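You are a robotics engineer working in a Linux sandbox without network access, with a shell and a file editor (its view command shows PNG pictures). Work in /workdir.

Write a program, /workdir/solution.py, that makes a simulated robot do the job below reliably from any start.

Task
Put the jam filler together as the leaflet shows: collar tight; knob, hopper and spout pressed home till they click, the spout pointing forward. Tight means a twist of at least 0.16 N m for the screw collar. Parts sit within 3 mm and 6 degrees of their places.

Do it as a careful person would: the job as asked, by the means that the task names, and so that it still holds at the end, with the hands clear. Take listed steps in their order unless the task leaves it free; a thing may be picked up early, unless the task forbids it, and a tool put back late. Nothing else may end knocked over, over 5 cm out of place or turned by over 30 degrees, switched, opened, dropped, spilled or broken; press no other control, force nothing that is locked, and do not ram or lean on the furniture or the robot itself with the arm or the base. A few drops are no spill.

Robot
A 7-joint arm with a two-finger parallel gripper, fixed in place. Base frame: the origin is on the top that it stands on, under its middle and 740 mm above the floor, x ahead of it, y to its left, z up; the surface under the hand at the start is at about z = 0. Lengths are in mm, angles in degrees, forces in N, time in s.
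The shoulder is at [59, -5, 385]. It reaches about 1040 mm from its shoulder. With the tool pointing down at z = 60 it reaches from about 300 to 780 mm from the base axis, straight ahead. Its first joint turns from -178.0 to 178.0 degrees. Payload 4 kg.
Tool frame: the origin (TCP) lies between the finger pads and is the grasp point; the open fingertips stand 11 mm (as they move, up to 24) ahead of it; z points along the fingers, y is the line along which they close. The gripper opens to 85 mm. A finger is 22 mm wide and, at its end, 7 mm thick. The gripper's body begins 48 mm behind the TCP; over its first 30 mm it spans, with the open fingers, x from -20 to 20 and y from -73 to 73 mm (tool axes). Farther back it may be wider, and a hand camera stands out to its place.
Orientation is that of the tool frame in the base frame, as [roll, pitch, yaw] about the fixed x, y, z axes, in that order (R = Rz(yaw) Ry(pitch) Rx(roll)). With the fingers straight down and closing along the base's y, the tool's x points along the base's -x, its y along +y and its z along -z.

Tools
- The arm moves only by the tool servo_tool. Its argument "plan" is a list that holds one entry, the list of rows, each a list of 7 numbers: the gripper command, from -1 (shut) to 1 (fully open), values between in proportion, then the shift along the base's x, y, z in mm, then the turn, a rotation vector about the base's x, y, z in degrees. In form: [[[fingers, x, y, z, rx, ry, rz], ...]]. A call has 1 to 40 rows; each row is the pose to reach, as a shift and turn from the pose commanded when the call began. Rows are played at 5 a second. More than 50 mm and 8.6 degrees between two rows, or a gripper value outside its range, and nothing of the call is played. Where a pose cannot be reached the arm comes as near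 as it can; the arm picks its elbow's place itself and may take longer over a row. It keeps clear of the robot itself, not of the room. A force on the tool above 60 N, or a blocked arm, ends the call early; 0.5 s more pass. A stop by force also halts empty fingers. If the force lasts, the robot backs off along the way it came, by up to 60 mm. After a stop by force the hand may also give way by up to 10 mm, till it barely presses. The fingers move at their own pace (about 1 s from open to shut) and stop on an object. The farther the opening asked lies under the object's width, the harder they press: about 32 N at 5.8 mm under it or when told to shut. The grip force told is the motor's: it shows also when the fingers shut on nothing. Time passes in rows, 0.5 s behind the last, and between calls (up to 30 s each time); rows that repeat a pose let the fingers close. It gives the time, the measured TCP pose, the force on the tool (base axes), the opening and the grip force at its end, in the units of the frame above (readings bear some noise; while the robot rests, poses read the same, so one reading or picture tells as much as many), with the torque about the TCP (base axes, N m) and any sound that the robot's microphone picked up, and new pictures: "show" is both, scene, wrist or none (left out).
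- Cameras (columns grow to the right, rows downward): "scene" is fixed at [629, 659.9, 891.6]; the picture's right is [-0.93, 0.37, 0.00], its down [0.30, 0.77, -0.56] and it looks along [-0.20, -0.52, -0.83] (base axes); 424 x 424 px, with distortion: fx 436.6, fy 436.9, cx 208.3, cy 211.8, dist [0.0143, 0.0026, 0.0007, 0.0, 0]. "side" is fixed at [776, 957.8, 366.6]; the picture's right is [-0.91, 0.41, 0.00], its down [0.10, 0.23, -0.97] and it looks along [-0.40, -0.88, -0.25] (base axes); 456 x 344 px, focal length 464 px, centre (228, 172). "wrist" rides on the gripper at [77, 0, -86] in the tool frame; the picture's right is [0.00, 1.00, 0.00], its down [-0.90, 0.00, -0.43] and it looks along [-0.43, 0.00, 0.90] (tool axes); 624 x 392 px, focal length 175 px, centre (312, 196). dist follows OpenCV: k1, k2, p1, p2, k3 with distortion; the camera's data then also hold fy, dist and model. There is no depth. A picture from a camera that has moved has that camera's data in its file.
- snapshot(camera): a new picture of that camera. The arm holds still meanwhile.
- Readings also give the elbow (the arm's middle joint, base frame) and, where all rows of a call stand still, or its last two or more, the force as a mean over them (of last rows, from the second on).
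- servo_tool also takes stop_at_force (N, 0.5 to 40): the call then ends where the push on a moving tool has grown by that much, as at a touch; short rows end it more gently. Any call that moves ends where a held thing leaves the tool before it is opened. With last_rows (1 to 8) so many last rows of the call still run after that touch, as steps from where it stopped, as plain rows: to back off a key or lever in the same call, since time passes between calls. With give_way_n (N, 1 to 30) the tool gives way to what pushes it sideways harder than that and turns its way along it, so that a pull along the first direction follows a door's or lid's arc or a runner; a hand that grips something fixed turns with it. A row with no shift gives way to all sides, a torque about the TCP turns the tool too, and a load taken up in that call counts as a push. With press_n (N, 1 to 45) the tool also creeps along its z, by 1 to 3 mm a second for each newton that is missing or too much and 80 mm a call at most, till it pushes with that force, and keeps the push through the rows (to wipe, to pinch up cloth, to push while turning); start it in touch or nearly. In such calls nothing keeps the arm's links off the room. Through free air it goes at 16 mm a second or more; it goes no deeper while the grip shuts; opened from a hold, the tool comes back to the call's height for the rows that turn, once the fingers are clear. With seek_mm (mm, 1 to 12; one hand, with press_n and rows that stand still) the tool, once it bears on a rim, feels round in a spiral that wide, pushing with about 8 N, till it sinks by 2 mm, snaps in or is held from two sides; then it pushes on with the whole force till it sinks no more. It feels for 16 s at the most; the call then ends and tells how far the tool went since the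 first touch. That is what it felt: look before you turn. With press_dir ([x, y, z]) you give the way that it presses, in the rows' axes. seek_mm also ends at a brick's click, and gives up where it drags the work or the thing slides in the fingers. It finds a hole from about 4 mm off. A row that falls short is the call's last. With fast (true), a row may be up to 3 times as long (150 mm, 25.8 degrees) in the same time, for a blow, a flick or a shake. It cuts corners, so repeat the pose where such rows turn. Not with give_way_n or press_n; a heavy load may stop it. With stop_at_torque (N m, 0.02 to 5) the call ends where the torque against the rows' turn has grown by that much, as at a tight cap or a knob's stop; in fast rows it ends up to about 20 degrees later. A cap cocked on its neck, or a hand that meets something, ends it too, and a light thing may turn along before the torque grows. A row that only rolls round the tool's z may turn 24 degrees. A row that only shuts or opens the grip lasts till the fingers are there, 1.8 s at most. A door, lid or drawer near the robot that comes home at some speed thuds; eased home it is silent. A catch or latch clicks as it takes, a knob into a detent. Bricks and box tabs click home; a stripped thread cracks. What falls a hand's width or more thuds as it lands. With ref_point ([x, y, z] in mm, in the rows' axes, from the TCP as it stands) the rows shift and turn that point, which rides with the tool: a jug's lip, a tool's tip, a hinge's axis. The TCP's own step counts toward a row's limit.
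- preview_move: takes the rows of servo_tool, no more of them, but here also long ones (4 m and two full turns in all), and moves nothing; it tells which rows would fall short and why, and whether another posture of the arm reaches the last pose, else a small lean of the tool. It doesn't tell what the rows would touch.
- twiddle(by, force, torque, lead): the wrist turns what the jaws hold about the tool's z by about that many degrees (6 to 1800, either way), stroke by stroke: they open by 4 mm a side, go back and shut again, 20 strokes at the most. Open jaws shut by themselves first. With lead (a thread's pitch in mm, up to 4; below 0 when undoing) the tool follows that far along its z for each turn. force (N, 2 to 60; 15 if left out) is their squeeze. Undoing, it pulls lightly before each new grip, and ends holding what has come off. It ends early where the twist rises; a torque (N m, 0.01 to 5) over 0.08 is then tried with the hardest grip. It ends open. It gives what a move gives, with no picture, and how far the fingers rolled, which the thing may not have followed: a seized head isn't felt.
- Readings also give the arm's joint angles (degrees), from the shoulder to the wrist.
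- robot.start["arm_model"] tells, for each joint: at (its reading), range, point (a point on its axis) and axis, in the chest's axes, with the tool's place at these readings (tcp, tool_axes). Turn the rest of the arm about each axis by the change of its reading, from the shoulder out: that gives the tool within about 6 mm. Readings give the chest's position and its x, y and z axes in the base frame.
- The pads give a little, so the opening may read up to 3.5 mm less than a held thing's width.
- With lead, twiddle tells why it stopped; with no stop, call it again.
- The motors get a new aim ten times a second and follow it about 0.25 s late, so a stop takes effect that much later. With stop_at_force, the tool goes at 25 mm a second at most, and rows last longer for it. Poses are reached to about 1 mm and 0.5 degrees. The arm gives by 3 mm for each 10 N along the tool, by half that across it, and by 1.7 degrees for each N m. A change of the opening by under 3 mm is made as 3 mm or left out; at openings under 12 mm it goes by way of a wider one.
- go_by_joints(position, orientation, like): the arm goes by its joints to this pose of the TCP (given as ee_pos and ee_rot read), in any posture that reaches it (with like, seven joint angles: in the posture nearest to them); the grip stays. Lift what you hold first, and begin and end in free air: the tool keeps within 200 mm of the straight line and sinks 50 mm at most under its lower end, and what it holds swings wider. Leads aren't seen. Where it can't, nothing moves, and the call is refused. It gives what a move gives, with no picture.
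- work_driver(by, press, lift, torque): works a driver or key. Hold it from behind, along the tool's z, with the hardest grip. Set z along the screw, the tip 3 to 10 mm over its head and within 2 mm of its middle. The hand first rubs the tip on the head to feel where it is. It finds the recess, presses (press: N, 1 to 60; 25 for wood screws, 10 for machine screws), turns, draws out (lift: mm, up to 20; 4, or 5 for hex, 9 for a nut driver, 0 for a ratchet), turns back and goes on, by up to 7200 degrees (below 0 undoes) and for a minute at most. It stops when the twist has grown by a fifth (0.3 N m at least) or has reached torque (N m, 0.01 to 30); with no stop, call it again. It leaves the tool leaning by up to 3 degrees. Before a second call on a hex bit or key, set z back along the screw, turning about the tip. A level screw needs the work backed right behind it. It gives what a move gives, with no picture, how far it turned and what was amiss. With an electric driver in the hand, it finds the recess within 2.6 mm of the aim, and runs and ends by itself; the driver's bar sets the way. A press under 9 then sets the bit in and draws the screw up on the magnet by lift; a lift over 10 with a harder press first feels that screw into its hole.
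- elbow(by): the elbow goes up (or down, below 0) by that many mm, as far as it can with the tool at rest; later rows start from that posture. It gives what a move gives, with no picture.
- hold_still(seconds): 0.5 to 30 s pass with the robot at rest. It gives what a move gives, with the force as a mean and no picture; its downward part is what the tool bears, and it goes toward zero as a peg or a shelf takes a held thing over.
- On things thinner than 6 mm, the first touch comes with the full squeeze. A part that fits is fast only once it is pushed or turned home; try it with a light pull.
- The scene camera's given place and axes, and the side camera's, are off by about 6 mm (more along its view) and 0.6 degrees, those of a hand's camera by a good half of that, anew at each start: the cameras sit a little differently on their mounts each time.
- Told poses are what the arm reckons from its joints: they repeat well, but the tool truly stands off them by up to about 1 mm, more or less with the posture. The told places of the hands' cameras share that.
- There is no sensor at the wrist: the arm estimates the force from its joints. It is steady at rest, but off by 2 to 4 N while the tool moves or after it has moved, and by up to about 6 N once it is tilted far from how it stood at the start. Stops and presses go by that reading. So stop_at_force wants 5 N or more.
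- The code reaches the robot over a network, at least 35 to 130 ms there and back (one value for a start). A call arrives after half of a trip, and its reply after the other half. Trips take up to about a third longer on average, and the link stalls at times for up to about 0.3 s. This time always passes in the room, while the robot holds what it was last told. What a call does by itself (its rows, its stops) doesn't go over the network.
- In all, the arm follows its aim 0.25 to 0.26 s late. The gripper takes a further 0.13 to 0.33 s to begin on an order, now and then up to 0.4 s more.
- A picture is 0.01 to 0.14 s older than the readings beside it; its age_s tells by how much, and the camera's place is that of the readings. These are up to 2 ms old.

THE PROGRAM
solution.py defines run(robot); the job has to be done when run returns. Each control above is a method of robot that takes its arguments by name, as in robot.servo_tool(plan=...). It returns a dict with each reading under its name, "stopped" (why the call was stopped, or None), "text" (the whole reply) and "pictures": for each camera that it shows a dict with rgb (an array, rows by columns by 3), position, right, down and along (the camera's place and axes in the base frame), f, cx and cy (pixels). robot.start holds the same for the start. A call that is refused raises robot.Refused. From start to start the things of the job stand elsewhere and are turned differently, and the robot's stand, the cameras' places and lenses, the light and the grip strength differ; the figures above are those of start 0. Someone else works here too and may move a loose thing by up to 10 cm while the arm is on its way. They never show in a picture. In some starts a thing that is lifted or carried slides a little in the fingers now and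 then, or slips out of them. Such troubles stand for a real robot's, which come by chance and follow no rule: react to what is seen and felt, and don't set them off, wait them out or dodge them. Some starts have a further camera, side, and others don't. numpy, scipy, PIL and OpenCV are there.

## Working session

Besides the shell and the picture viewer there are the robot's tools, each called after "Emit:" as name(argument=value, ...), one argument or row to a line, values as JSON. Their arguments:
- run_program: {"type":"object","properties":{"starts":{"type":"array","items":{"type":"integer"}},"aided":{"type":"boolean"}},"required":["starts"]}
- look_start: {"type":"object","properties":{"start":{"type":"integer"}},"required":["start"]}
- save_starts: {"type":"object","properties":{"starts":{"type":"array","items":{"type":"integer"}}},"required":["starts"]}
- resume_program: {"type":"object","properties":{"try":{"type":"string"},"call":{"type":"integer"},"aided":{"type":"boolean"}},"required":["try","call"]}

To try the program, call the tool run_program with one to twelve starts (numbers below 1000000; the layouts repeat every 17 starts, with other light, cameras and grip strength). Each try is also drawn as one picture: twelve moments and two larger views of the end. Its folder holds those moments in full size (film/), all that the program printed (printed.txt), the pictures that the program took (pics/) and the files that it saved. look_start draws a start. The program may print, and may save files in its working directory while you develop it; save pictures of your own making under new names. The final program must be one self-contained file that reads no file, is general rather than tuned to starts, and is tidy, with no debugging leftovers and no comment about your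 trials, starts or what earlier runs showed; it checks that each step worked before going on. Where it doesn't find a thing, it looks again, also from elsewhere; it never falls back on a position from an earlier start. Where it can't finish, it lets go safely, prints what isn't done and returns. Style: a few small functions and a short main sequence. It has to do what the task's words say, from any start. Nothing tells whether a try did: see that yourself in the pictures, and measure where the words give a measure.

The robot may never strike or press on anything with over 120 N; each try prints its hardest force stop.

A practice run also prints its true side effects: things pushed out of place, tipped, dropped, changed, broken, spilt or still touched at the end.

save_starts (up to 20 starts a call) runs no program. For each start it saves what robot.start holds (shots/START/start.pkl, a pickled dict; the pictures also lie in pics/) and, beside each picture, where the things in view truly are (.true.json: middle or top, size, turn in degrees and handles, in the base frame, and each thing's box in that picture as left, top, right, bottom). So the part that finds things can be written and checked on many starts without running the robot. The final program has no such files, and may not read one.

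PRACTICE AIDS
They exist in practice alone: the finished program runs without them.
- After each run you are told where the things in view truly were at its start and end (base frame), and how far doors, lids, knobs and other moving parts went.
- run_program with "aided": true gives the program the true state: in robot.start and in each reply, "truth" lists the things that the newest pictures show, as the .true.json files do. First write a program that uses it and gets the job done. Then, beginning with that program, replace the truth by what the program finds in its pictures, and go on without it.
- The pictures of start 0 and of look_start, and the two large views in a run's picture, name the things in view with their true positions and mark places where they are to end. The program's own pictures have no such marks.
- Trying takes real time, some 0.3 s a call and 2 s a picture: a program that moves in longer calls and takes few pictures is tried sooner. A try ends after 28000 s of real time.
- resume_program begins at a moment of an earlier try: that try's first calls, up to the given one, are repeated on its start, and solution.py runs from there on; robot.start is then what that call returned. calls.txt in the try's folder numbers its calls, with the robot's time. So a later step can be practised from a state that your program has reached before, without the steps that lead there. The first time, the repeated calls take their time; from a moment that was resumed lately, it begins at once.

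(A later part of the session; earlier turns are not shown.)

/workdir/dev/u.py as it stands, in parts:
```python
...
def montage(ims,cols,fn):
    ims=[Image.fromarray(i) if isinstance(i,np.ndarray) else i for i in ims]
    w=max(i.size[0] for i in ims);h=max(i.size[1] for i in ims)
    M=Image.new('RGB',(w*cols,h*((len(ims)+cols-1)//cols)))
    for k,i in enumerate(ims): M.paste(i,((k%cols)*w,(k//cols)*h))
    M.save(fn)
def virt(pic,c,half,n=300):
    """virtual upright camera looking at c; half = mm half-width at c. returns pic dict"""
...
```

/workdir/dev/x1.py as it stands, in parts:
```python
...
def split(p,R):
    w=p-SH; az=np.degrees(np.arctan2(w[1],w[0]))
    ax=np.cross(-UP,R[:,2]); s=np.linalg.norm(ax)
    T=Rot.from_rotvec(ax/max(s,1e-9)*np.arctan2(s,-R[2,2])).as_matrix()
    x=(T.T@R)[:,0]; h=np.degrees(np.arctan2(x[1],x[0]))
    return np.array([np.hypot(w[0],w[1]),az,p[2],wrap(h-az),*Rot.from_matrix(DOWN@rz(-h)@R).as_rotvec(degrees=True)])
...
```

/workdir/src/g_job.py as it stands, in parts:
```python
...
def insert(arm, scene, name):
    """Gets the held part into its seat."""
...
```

```bash
cd /workdir && n=$(grep -n "^def check_seat" solution.py | cut -d: -f1); sed -n "$n,\$p" solution.py
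```

```text
def check_seat(arm, scene, name):
    """Makes sure that a part sits in its seat, by a second look where the first doesn't show it."""
    left_at = scene.frames[name]
    scene.fitted.add(name)
    if not any(seen_seated(arm, scene, name, slants) for slants in ([(0,), (0, 0)] if name in SUNK else [(55, 0), (30, 55, 55)])):
        scene.fitted.remove(name)
        scene.frames[name] = left_at
        raise Trouble(f"the {name} doesn't sit in its place")


def free_spot(scene, name):
    """A bare, roomy place on the top, within easy reach and near the base. Where a small part lay counts as bare."""
    steps = np.arange(-350, 351, 10)
    grid = np.stack(np.meshgrid(steps, steps, [0]), -1)[:, :, 0] + scene.frames["base"][:3, 3]
    bare = np.pad(cv2.morphologyEx(scene.bare(grid).astype(np.uint8), cv2.MORPH_CLOSE, np.ones((7, 7))), 1)
    room = np.minimum(cv2.distanceTransform(bare, cv2.DIST_L2, 3)[1:-1, 1:-1] * 10 - 30, scene.clearance(grid + 12 * Z, [name], 120))
    reach = np.linalg.norm((grid - SHOULDER)[..., :2], axis=2)
    return grid.reshape(-1, 3)[(room - np.maximum(abs(reach - 480) - 100, 0) / 2).argmax()]


def lay_down(arm, scene, tool):
    """Sets the held part down on the top."""
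    arm.travel(moved(tool, 30 * Z), scene)
    arm.line(moved(tool, -1 * Z), 3, stop_at_force=7)
    let_go(arm, scene)


def put_by(arm, scene):
    """Sets the held part down on a free spot, the way up that it was taken."""
    spot, heart = free_spot(scene, arm.held), to_world(arm.hold, SHAPES[arm.held].heart)
    tools = np.array([pose(spot - axes @ heart, axes) for axes in turn(np.outer(np.arange(0, 360, 15), Z)) @ arm.taken_with[:3, :3]])
    tools[:, 2, 3] += 1 - batch(tools, arm.points())[..., 2].min(1)
    costs = np.minimum(strain(scene, tools, arm.gap, arm.gap + RELEASE_BY, arm.held), 60) + 100 * (posture(tools)[1] < 0)
    lay_down(arm, scene, moved(tools[costs.argmin()], -2 * Z))


def onward_cost(scene, name, frame, anyhow):
    """The cost of getting a part from a frame to its seat or, if it may lie anyhow, of having few ways to grasp it there."""
    if anyhow:
        return 1000 / (len(picks(scene, name, frame)) + 25) if frame[2, 2] > -0.1 else None
    plan = seat_plan(scene, name, frame)
    return plan and plan.cost


def aside_plan(scene, name, anyhow=False):
    """How to lay a part down anew so that it can be taken to its seat, or None. The spout may be let go just above the top."""
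    shape, spot, goals, costs = SHAPES[name], free_spot(scene, name), [], []
    ways = list(product(range(0, 360, 15), [0]) if shape.round else product(range(-24, 25, 12), range(0, 29, 4)))
    for frame in [moved(frame, spot) for way in rests(name, True) for frame in way[::2] if abs(frame[2, 1]) < 0.5]:
        onward = onward_cost(scene, name, frame, anyhow)
        cramped = 20 - scene.clearance(to_world(frame, shape.skin), [name], 20).min()
        for spin, rise in ways if onward else ():
            goal = moved(frame @ pose(axes=turn(spin * Z)), rise * Z)
            if to_world(goal, shape.skin)[:, 2].min() > -1.5:
                goals.append(goal)
                costs.append(onward + cramped + rise / 2 + (not shape.round) * abs(spin) / 6)
    return best_plan(scene, name, scene.frames[name], np.array(goals), np.array(costs)) if goals else None


def set_aside(arm, scene, name, plan):
    if not plan:
        raise Trouble(f"the {name} can't be grasped where it lies")
    pick(arm, scene, name, plan.grasp)
    lay_down(arm, scene, plan.goal @ np.linalg.inv(arm.hold))


def push_clear(arm, scene, name):
    """Pushes a part toward more room and easier reach, from the side and with shut fingers."""
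    shape, frame, heart = SHAPES[name], scene.frames[name], heart_of(scene, name)
    ways, fingers = ring(Z, 24), np.concatenate(finger_links(0))
    paths = to_world(frame, shape.skin) + np.outer(np.arange(10, 51, 10), ways).reshape(-1, len(ways), 1, 3)
    gains = (np.minimum(scene.clearance(paths + 2 * Z, [name], 3).min((0, 2)), 0) + 20 * scene.bare(paths[-1]).mean(1)
             + scene.clearance(heart + 50 * ways[:, None] + np.outer((15, 100), Z), [name], 100).mean(1) / 2
             - np.maximum(np.linalg.norm((heart + 50 * ways - SHOULDER)[:, :2], axis=1) - 700, 0) / 5)
    options = list(product(range(len(ways)), (20, 30, 45, 60), (-6, 0), range(0, 360, 30), range(-30, 31, 15)))
    starts = np.array([pose(heart - back * ways[i] + rise * Z, hand_axes(heading, tilt)) @ pose(-fingertip(0) * Z)
                       for i, back, rise, heading, tilt in options])
    strokes = np.array([(back + 35) * ways[i] for i, back, *_ in options])
    costs = np.array([back / 10 - gains[i] for i, back, *_ in options])
    costs[shape.clearance(frame, batch(starts, fingers).reshape(-1, 3), 4).reshape(len(starts), -1).min(1) < 4] = np.inf
    for share in np.linspace(0, 1, 6):
        tools = starts[costs < np.inf]
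        tools[:, :3, 3] += share * strokes[costs < np.inf]
        costs[costs < np.inf] += strain(scene, tools, 0, 0, name) / 6
    if costs.min() == np.inf:
        raise Trouble(f"the {name} can't be got at where it lies")
    start, stroke = starts[costs.argmin()], strokes[costs.argmin()]
    arm.grip(0)
    arm.travel(moved(start, (shape.size + 10) * Z), scene)
    if not arm.line(start, 6, stop_at_force=8):
        arm.line(moved(start, stroke), 4, stop_at_force=8)
        scene.frames[name] = moved(frame, 45 * unit(stroke))
        arm.line(moved(arm.tool, -4 * unit(stroke)))
    arm.line(moved(arm.tool, (shape.size + 10) * Z))
    arm.grip(50)


def part_in_the_way(scene, name):
    """The loose part without which there would be clearly more ways to grasp another, or None."""
    def ways_without(other):
        emptier = scene.changed({key: frame for key, frame in scene.frames.items() if key != other})
        return len(picks(emptier, name, scene.frames[name])) / (1.3 if other else 1)

    return max([None, *(set(SEATS) & set(scene.frames) - scene.fitted - {name})], key=ways_without)


def make_ready(arm, scene, name):
    """Finds a part and the plan to take it to its seat, laying it down anew or making room for the hand where needed."""
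    for _ in range(5):
        locate(arm, scene, name)
        direct = seat_plan(scene, name, scene.frames[name])
        detour = None if direct and direct.cost < 25 else aside_plan(scene, name)
        if direct and (not detour or direct.cost < detour.cost + 5):
            return direct
        if detour and detour.cost < 45:
            set_aside(arm, scene, name, detour)
        elif other := part_in_the_way(scene, name):
            locate(arm, scene, other)
            set_aside(arm, scene, other, aside_plan(scene, other) or aside_plan(scene, other, anyhow=True))
        elif detour := detour or aside_plan(scene, name, anyhow=True):
            set_aside(arm, scene, name, detour)
        else:
            push_clear(arm, scene, name)
    raise Trouble(f"the {name} doesn't come to lie so that it can be put in")


def back_off(arm, scene):
    """Sets down what is held and takes the open hand up."""
    if arm.held:
        arm.line(moved(arm.tool, 30 * Z))
        put_by(arm, scene)
    arm.grip(arm.gap + RELEASE_BY)
    arm.line(arm.tool @ pose(-np.clip(230 - arm.tool[2, 3], 10, 70) * Z))


def upright_hand(scene, name, point, width, opening, headings, tilts=(0,)):
    """The easiest tool pose with the fingers down and their tips at a point."""
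    axes = [hand_axes(bearing(scene.frames["base"][:3, 0]) + heading, tilt) for heading in headings for tilt in tilts]
    tools = np.array([pose(point - fingertip(width) * a[:, 2], a) for a in axes])
    costs = strain(scene, tools, width, opening, name) + abs(posture(tools)[0]) / 100
    if costs.min() == np.inf:
        raise Trouble(f"the {name} can't be reached")
    return tools[costs.argmin()]


def approach(arm, scene, tool, opening, height):
    """Comes down to a pose at the filler after a last look at the base. Returns that pose, corrected."""
    arm.grip(opening)
    arm.travel(moved(tool, height * Z), scene)
    corrected = refit_base(arm, scene, [arm.look()]) @ tool
    if np.linalg.norm((corrected - tool)[:3, 3]) > 4:
        raise Trouble("the base has moved")
    if arm.line(corrected, 6, stop_at_force=10):
        raise Trouble("the fingers met something on their way down")
    arm.settle(corrected)
    return corrected


# ---------------------------------------------------------------- the steps

def lay_out(arm, scene, name):
    """Lays a part down anew while the barrel is still bare, if it couldn't be taken to its seat the way that it lies."""
    locate(arm, scene, name)
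    if not seat_plan(scene, name, scene.frames[name]) and (plan := aside_plan(scene, name)) and plan.cost < 35:
        set_aside(arm, scene, name, plan)


def put(arm, scene, name):
    """Puts a loose part into its seat. One that slips out right above its seat may have fallen into it."""
    try:
        plan = make_ready(arm, scene, name)
        pick(arm, scene, name, plan.grasp)
        insert(arm, scene, name)
        let_go(arm, scene)
    except Lost as loss:
        if np.linalg.norm((loss.frame - seat_frame(scene, name, 0))[:2, 3]) > 25:
            raise
        scene.frames[name] = seat_frame(scene, name, SEATS[name].mouth)
        back_off(arm, scene)
    check_seat(arm, scene, name)


def screw(arm, scene, name, way):
    """Turns the collar down (way 1) till the twist stops it twice running, or back up (way -1). Tells whether it stopped."""
    tool = upright_hand(scene, name, seat_frame(scene, name, SEATS[name].end + 10)[:3, 3], 49, 63, range(0, 360, 15))
    tool, stops = approach(arm, scene, tool, 63, 70), 0
    for _ in range(8 if way > 0 else 1):
        reply = arm.note(arm.robot.twiddle(by=600 * way, force=30, torque=0.3 if way > 0 else 0.6, lead=3 * way))
        stops = stops + 1 if "twist" in (reply["stopped"] or "") else 0
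        arm.grip(63)
        if stops == 2:
            break
        arm.line(tool)
    arm.line(moved(arm.tool, 75 * Z))
    return stops == 2


def tighten(arm, scene, name):
    """Screws the collar tight. Undoes it if it binds before it is down."""
    stopped = screw(arm, scene, name, 1)
    check_seat(arm, scene, name)
    down = to_local(seat_frame(scene, name, SEATS[name].end), scene.frames[name][:3, 3])[2] < 3
    if not down:
        screw(arm, scene, name, -1)
    if not (stopped and down):
        raise Trouble("the collar isn't tight")


def turn_nozzle(arm, scene, name, spin, goal):
    """Takes the loose spout by its nozzle and turns it toward a goal. Returns the spin to which one grip reached."""
    spins = np.linspace(spin, goal, int(abs(spin - goal) / 5) + 2)
    arc = np.array([seat_frame(scene, name, SEATS[name].end, s) for s in spins])
    options = [grasp for radius, cost in ((32, 0), (45, 0), (56, 5))
               for grasp in pinches(np.array([0, -radius, 52]), X, 8, 6, cost) if grasp.tool[2, 2] < -0.8]
    costs = np.array([strain(scene, arc @ grasp.tool, 8, 22, name) + grasp.cost for grasp in options])
    reached = (np.cumsum(costs, 1) < np.inf).sum(1)
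    best = min(range(len(options)), key=lambda i: (-reached[i], costs[i, :reached[i]].sum()))
    if reached[best] < 2:
        raise Trouble("the spout's nozzle can't be reached")
    tools = arc[:reached[best]] @ options[best].tool
    tools = approach(arm, scene, tools[0], 22, 30) @ np.linalg.inv(tools[0]) @ tools
    arm.grip(0)
    arm.follow([*tools, tools[-1]])
    arm.settle(tools[-1])
    arm.grip(22)
    arm.line(arm.tool @ pose(-30 * Z), 10)
    return spins[reached[best] - 1]


def point_forward(arm, scene, name):
    """Turns the spout till it is seen to point forward, allowing for how far it was left off the last aim."""
    bias = 0
    for tolerance in (2.5, 2.5, 3, 3.5, 4):
        spin = spin_of(scene, scene.frames[name])
        if abs(spin) < tolerance or arm.clicked:
            return
        aimed = turn_nozzle(arm, scene, name, spin - bias, -bias)
        check_seat(arm, scene, name)
        bias = np.clip(spin_of(scene, scene.frames[name]) - aimed, -5, 5)
    raise Trouble("the spout doesn't point forward")


# The forces with which a part is pressed, and how far it is rocked in the base's x and y meanwhile.
PUSHES = [(24, 0, 0), (26, 0, 0), (30, 0, 0), (30, 0, 1.5), (30, 1.5, 0), (30, -1.5, 0), (32, 0, -1)]


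def press_home(arm, scene, name):
    """Presses the knob on its top, the spout on its bend or the hopper on its floor with shut fingers till it clicks."""
    if not arm.clicked:
        spot, height = {"knob": ((0, 0, 28), 20), "spout": ((0, -5, 58), 20), "hopper": ((0, 0, 42.5), 75)}[name]
        tool = upright_hand(scene, name, to_world(seat_frame(scene, name, SEATS[name].end), spot), 0, 0,
                            range(0, 360, 180 if name == "spout" else 15), (0, -5, 5))
        tool = approach(arm, scene, moved(tool, 8 * Z), 0, height)
        arm.line(moved(tool, -12 * Z), 2, stop_at_force=7)
        sag = 3 * (name == "spout")  # the loose spout leans toward its nozzle
        for force, x, y in PUSHES:
            if not arm.clicked:
                shift = (tool[:3, 3] + scene.frames["base"][:3, :3] @ [x, y + sag, 0] - arm.tool[:3, 3]) * [1, 1, 0]
                arm.follow([moved(arm.tool, share * shift) for share in np.linspace(0, 1, 7)], press_n=force, press_dir=[0, 0, -1])
        arm.line(moved(tool, height * Z))
    check_seat(arm, scene, name)
    if not arm.clicked:
        raise Trouble(f"the {name} didn't click")


FINISHING = {"collar": [tighten], "knob": [press_home], "spout": [point_forward, press_home], "hopper": [press_home]}
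TRIES = 10


def install(arm, scene, name):
    if name not in scene.fitted:
        put(arm, scene, name)
    for finish in FINISHING.get(name, []):
        finish(arm, scene, name)


def persist(step, arm, scene, name):
    """Does a step, backing off and trying again after trouble. Tells whether it worked."""
    for attempt in range(TRIES):
        try:
            if attempt:
                back_off(arm, scene)
            step(arm, scene, name)
            return True
        except (Trouble, ValueError, arm.robot.Refused) as trouble:
            print(f"{name}: {trouble}")
            if isinstance(trouble, Lost):
                scene.frames[trouble.part] = trouble.frame
    return False


def give_up(arm, scene, steps):
    """Lets go safely and tells what is left."""
    for _ in range(3):
        with suppress(Trouble, ValueError, arm.robot.Refused):
            back_off(arm, scene)
            break
    print("Not done:", ", ".join(f"{step.__name__} {name}" for step, name in steps))


STEPS = [(survey, "base"), (lay_out, "spout")] + [(install, name) for name in SEATS]


def run(robot):
    arm, scene = Arm(robot), Scene()
    for index, (step, name) in enumerate(STEPS):
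        if not persist(step, arm, scene, name):
            give_up(arm, scene, STEPS[index:])
            return
    print("The jam filler is put together.")
```

Emit:
save_starts(
  starts=[1007,1008,1009,1010,1011,1012,1013,1014,1015,1016],
)

```text
shots/1007: start.pkl, pics/000_scene.true.json, pics/000_wrist.true.json, pics/000_side.true.json
shots/1008: start.pkl, pics/000_scene.true.json, pics/000_wrist.true.json, pics/000_side.true.json
shots/1009: start.pkl, pics/000_scene.true.json, pics/000_wrist.true.json, pics/000_side.true.json
shots/1010: start.pkl, pics/000_scene.true.json, pics/000_wrist.true.json, pics/000_side.true.json
shots/1011: start.pkl, pics/000_scene.true.json, pics/000_wrist.true.json, pics/000_side.true.json
shots/1012: start.pkl, pics/000_scene.true.json, pics/000_wrist.true.json, pics/000_side.true.json
shots/1013: start.pkl, pics/000_scene.true.json, pics/000_wrist.true.json, pics/000_side.true.json
shots/1014: start.pkl, pics/000_scene.true.json, pics/000_wrist.true.json, pics/000_side.true.json
shots/1015: start.pkl, pics/000_scene.true.json, pics/000_wrist.true.json, pics/000_side.true.json
shots/1016: start.pkl, pics/000_scene.true.json, pics/000_wrist.true.json, pics/000_side.true.json
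```

```bash
cd /workdir && for s in 038_start1007 038_start1008 039_start1009 039_start1010 039_start1011 039_start1012 039_start1013 039_start1014 039_start1015 039_start1016; do echo "== $s $(ls runs/$s/pics | grep -c png) pics"; cat runs/$s/printed.txt; done; ls runs/039_start1009/pics | tail -8; cat dev/u.py | head -40
```

```text
== 038_start1007 87 pics
The jam filler is put together.
== 038_start1008 88 pics
The jam filler is put together.
== 039_start1009 87 pics
The jam filler is put together.
== 039_start1010 92 pics
knob: the knob isn't where it was
The jam filler is put together.
== 039_start1011 101 pics
spout: the spout left the fingers
The jam filler is put together.
== 039_start1012 100 pics
spout: the spout left the fingers
The jam filler is put together.
== 039_start1013 87 pics
The jam filler is put together.
== 039_start1014 93 pics
The jam filler is put together.
== 039_start1015 101 pics
spout: the fingers closed to 19.9 mm on the spout
spout: the spout left the fingers
The jam filler is put together.
== 039_start1016 108 pics
The jam filler is put together.
369_wrist.json
369_wrist.png
371_wrist.json
371_wrist.png
380_wrist.json
380_wrist.png
382_wrist.json
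382_wrist.png
import numpy as np, pickle, cv2
from PIL import Image, ImageDraw
def proj(pic,P):
    P=np.atleast_2d(np.asarray(P,float))-pic['position']
    z=P@pic['along']
    return np.c_[pic['cx']+pic['f']*(P@pic['right'])/z, pic['cy']+pic.get('fy',pic['f'])*(P@pic['down'])/z]
def montage(ims,cols,fn):
    ims=[Image.fromarray(i) if isinstance(i,np.ndarray) else i for i in ims]
    w=max(i.size[0] for i in ims);h=max(i.size[1] for i in ims)
    M=Image.new('RGB',(w*cols,h*((len(ims)+cols-1)//cols)))
    for k,i in enumerate(ims): M.paste(i,((k%cols)*w,(k//cols)*h))
    M.save(fn)
def virt(pic,c,half,n=300):
    """virtual upright camera looking at c; half = mm half-width at c. returns pic dict"""
    c=np.asarray(c,float); a=c-pic['position']; d=np.linalg.norm(a); a/=d
    ref=np.array([0,0,-1.]) if abs(a[2])<0.97 else -np.array(pic['down'])
    dn=ref-a*(ref@a); dn/=np.linalg.norm(dn); r=np.cross(dn,a)
    f=n/2*d/half
    u,v=np.meshgrid(np.arange(n)-n/2+.5,np.arange(n)-n/2+.5)
    P=pic['position']+a*f+u[...,None]*r+v[...,None]*dn
    q=proj(pic,P.reshape(-1,3)).reshape(n,n,2).astype(np.float32)-0.5
    im=cv2.remap(pic['rgb'],q[...,0],q[...,1],cv2.INTER_CUBIC)
    return dict(rgb=im,position=pic['position'],along=a,down=dn,right=r,f=f,cx=n/2-.5,cy=n/2-.5)
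def rz(a):
    c,s=np.cos(np.radians(a)),np.sin(np.radians(a)); return np.array([[c,-s,0],[s,c,0],[0,0,1.]])
def plane(pic,o,ex,ey,xr,yr,k=4,grid=10):
    """picture laid on a plane through o, with a mm grid on its border"""
    X,Y=np.meshgrid(np.arange(xr[0],xr[1],1/k),np.arange(yr[1],yr[0],-1/k))
    q=proj(pic,(np.asarray(o)+X[...,None]*ex+Y[...,None]*ey).reshape(-1,3)).reshape(*X.shape,2).astype(np.float32)-.5
    im=cv2.remap(pic['rgb'],q[...,0],q[...,1],cv2.INTER_CUBIC)
    for x in range(int(np.ceil(xr[0]/grid))*grid,int(xr[1]),grid):
        for y in range(int(np.ceil(yr[0]/grid))*grid,int(yr[1]),grid):
            cv2.circle(im,(int((x-xr[0])*k),int((yr[1]-y)*k)),1,(0,255,0) if x and y else (255,0,255),-1)
        cv2.putText(im,str(x),(int((x-xr[0])*k)-8,im.shape[0]-3),0,.33,(255,255,0))
    for y in range(int(np.ceil(yr[0]/grid))*grid,int(yr[1]),grid): cv2.putText(im,str(y),(0,int((yr[1]-y)*k)+3),0,.33,(255,255,0))
    return im
def tri(pics,uvs):
    A=np.zeros((3,3));b=np.zeros(3)
    for p,uv in zip(pics,uvs):
        r=p['along']+p['right']*(uv[0]-p['cx'])/p['f']+p['down']*(uv[1]-p['cy'])/p['f']; r/=np.linalg.norm(r)
```

```bash
cd /workdir && python - <<'E'
import json,glob
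for s in range(1007,1017):
    seen={}
    for f in sorted(glob.glob(f'shots/{s}/pics/*.true.json')):
        d=json.load(open(f))
        L=d if isinstance(d,list) else next(v for v in d.values() if isinstance(v,list))
        for t in L:
            if 'holder' in str(t.get('name',t)) or 'leaflet' in str(t.get('name',t)): seen[t['name']]={k:v for k,v in t.items() if k not in('name','box','size','handles')}
    print(s,seen)
E
cat runs/039_start1009/pics/369_wrist.json; ls runs/039_start1009/film
```

```text
1007 {'parts holder': {'centre': [686.0, 240.0, 13.0], 'yaw': -135.0, 'tilt': 0, 'foot_top_z': [0.0, 25.0]}, 'leaflet': {'centre': [747.0, -75.0, 133.0], 'yaw': -136.0, 'tilt': 0, 'foot_top_z': [0.0, 265.0]}}
1008 {'parts holder': {'centre': [719.0, 238.0, 13.0], 'yaw': -146.0, 'tilt': 0, 'foot_top_z': [0.0, 25.0]}}
1009 {'parts holder': {'centre': [637.0, 169.0, 13.0], 'yaw': -136.0, 'tilt': 0, 'foot_top_z': [0.0, 25.0]}}
1010 {}
1011 {}
1012 {'leaflet': {'centre': [539.0, -584.0, 133.0], 'yaw': -180.0, 'tilt': 0, 'foot_top_z': [0.0, 265.0]}}
1013 {'leaflet': {'centre': [791.0, 36.0, 133.0], 'yaw': -135.0, 'tilt': 0, 'foot_top_z': [0.0, 265.0]}}
1014 {}
1015 {}
1016 {}
{"position": [591.1, 19.2, 327.6], "right": [-0.5423, -0.8403, 0.0003], "down": [-0.7598, 0.4904, 0.4269], "along": [-0.359, 0.2312, -0.9043], "f": 174.6, "cx": 312.0, "cy": 196.0, "age_s": 0.101}00_0s.png
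01_51s.png
02_89s.png
03_109s.png
04_144s.png
05_170s.png
06_219s.png
07_343s.png
08_424s.png
09_500s.png
10_619s.png
11_726s.png
```

```bash
cd /workdir && python - <<'E'
import sys,glob,json,numpy as np
sys.path.insert(0,'dev')
from u import *
from PIL import Image, ImageDraw
ims=[]
for s in (1012,1014,1015):
    f=sorted(glob.glob(f'runs/039_start{s}/film/*.png'))
    for p in (f[0],f[-1]):
        im=Image.open(p).convert('RGB'); ImageDraw.Draw(im).text((4,4),f'{s} {p.split("/")[-1]}',fill=(255,255,0)); ims.append(im)
ims=[ims[i] for i in (0,2,4,1,3,5)]
montage(ims,3,'/tmp/holder_check.png')
# ball seat: pictures taken nearest above the hopper socket late in the run
def load(p):
    d={k:np.array(v) if isinstance(v,list) else v for k,v in json.load(open(p.replace('.png','.json'))).items()}
    d['rgb']=np.array(Image.open(p).convert('RGB')); return d
ims=[]
for run,c in (('039_start1009',(524,60,35)),('039_start1011',(388,591,35)),('039_start1013',(686,276,35))):
    fs=sorted(glob.glob(f'runs/{run}/pics/*_wrist.png'))[-24:]
    cand=[]
    for p in fs:
        d=load(p); off=np.linalg.norm(d['position'][:2]-c[:2])
        if off<25: cand.append((p,d))
    for p,d in cand[:4]:
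        im=Image.fromarray(virt(d,c,45,240)['rgb']); ImageDraw.Draw(im).text((4,4),run[-4:]+' '+p.split('/')[-1],fill=(255,255,0)); ims.append(im)
montage(ims,4,'/tmp/ball_check.png')
E
```

```text
(no output)
```

View /tmp/holder_check.png

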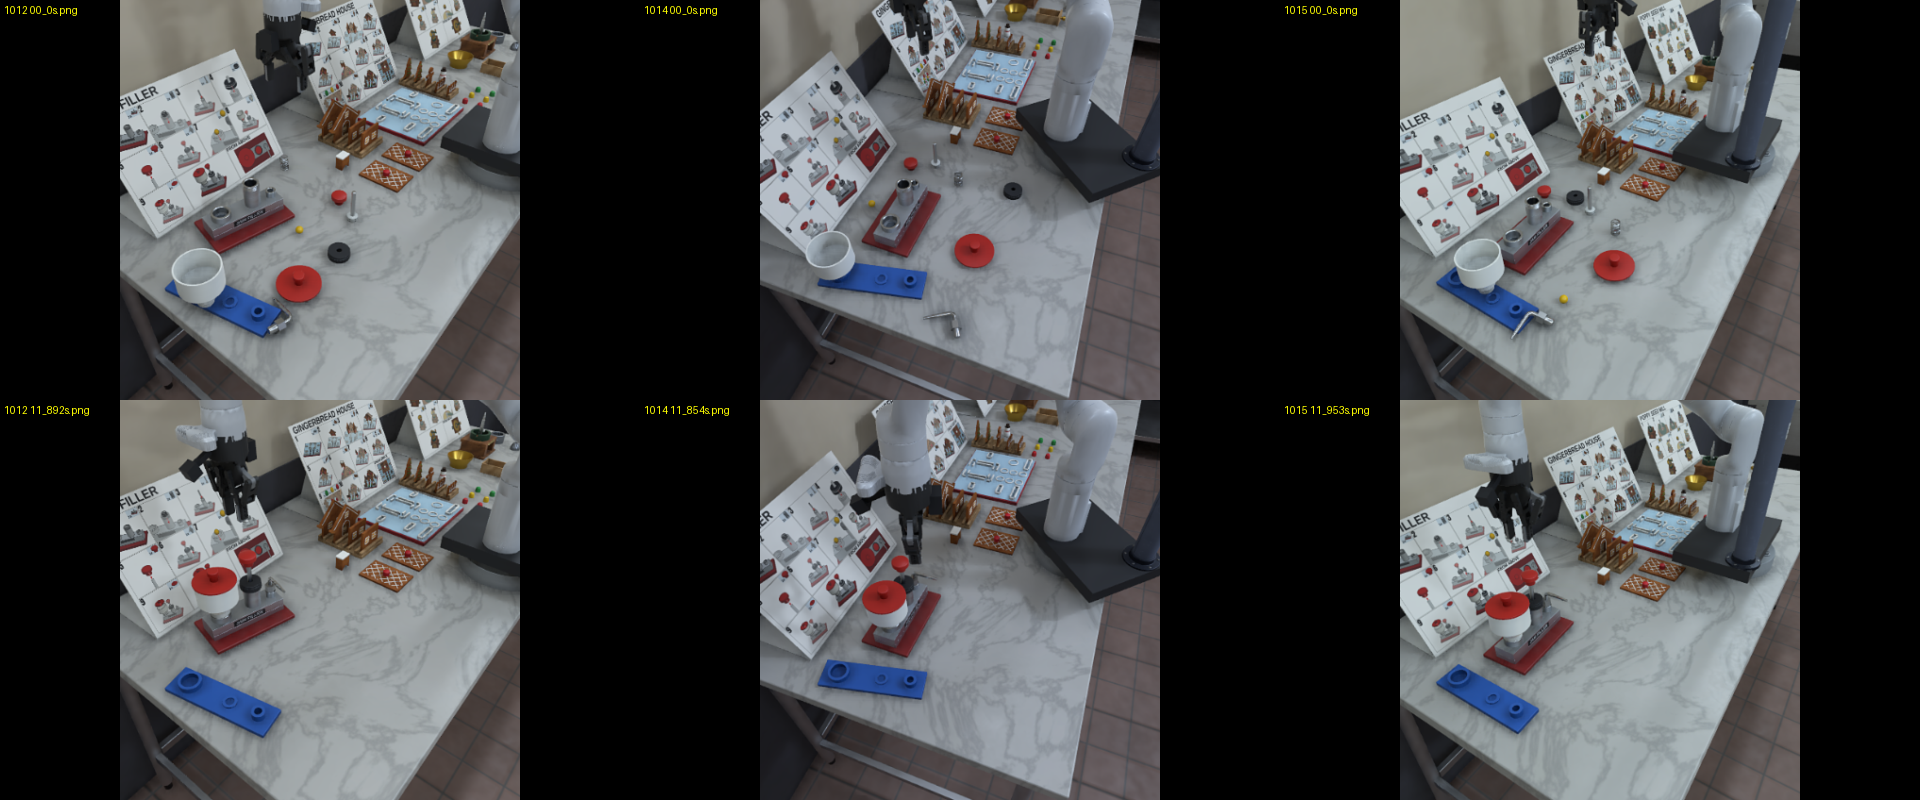

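View /tmp/ball_check.png

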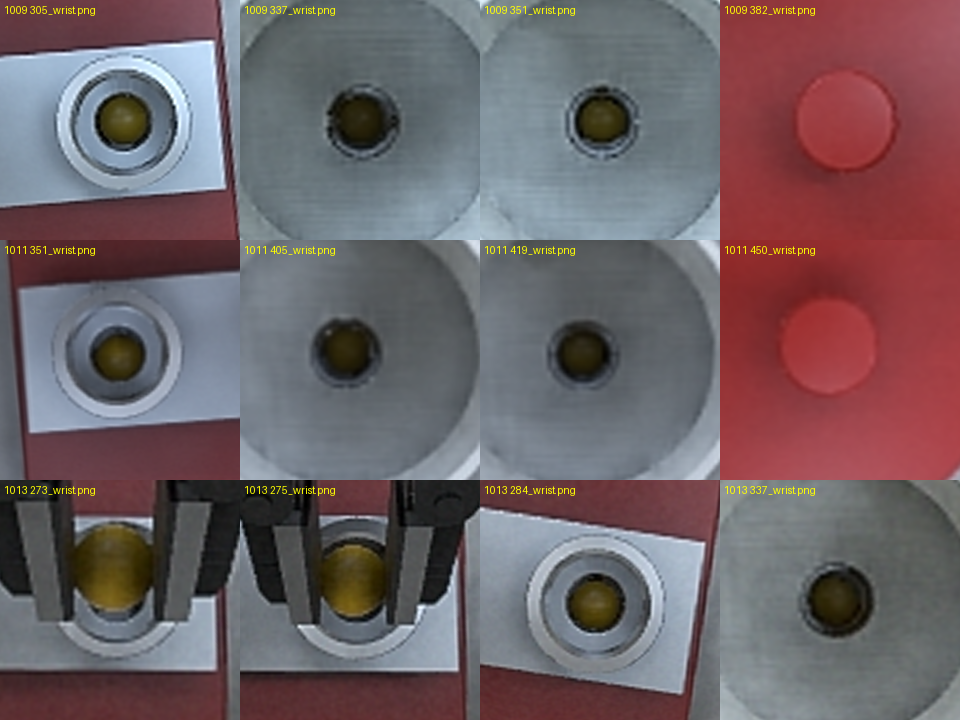

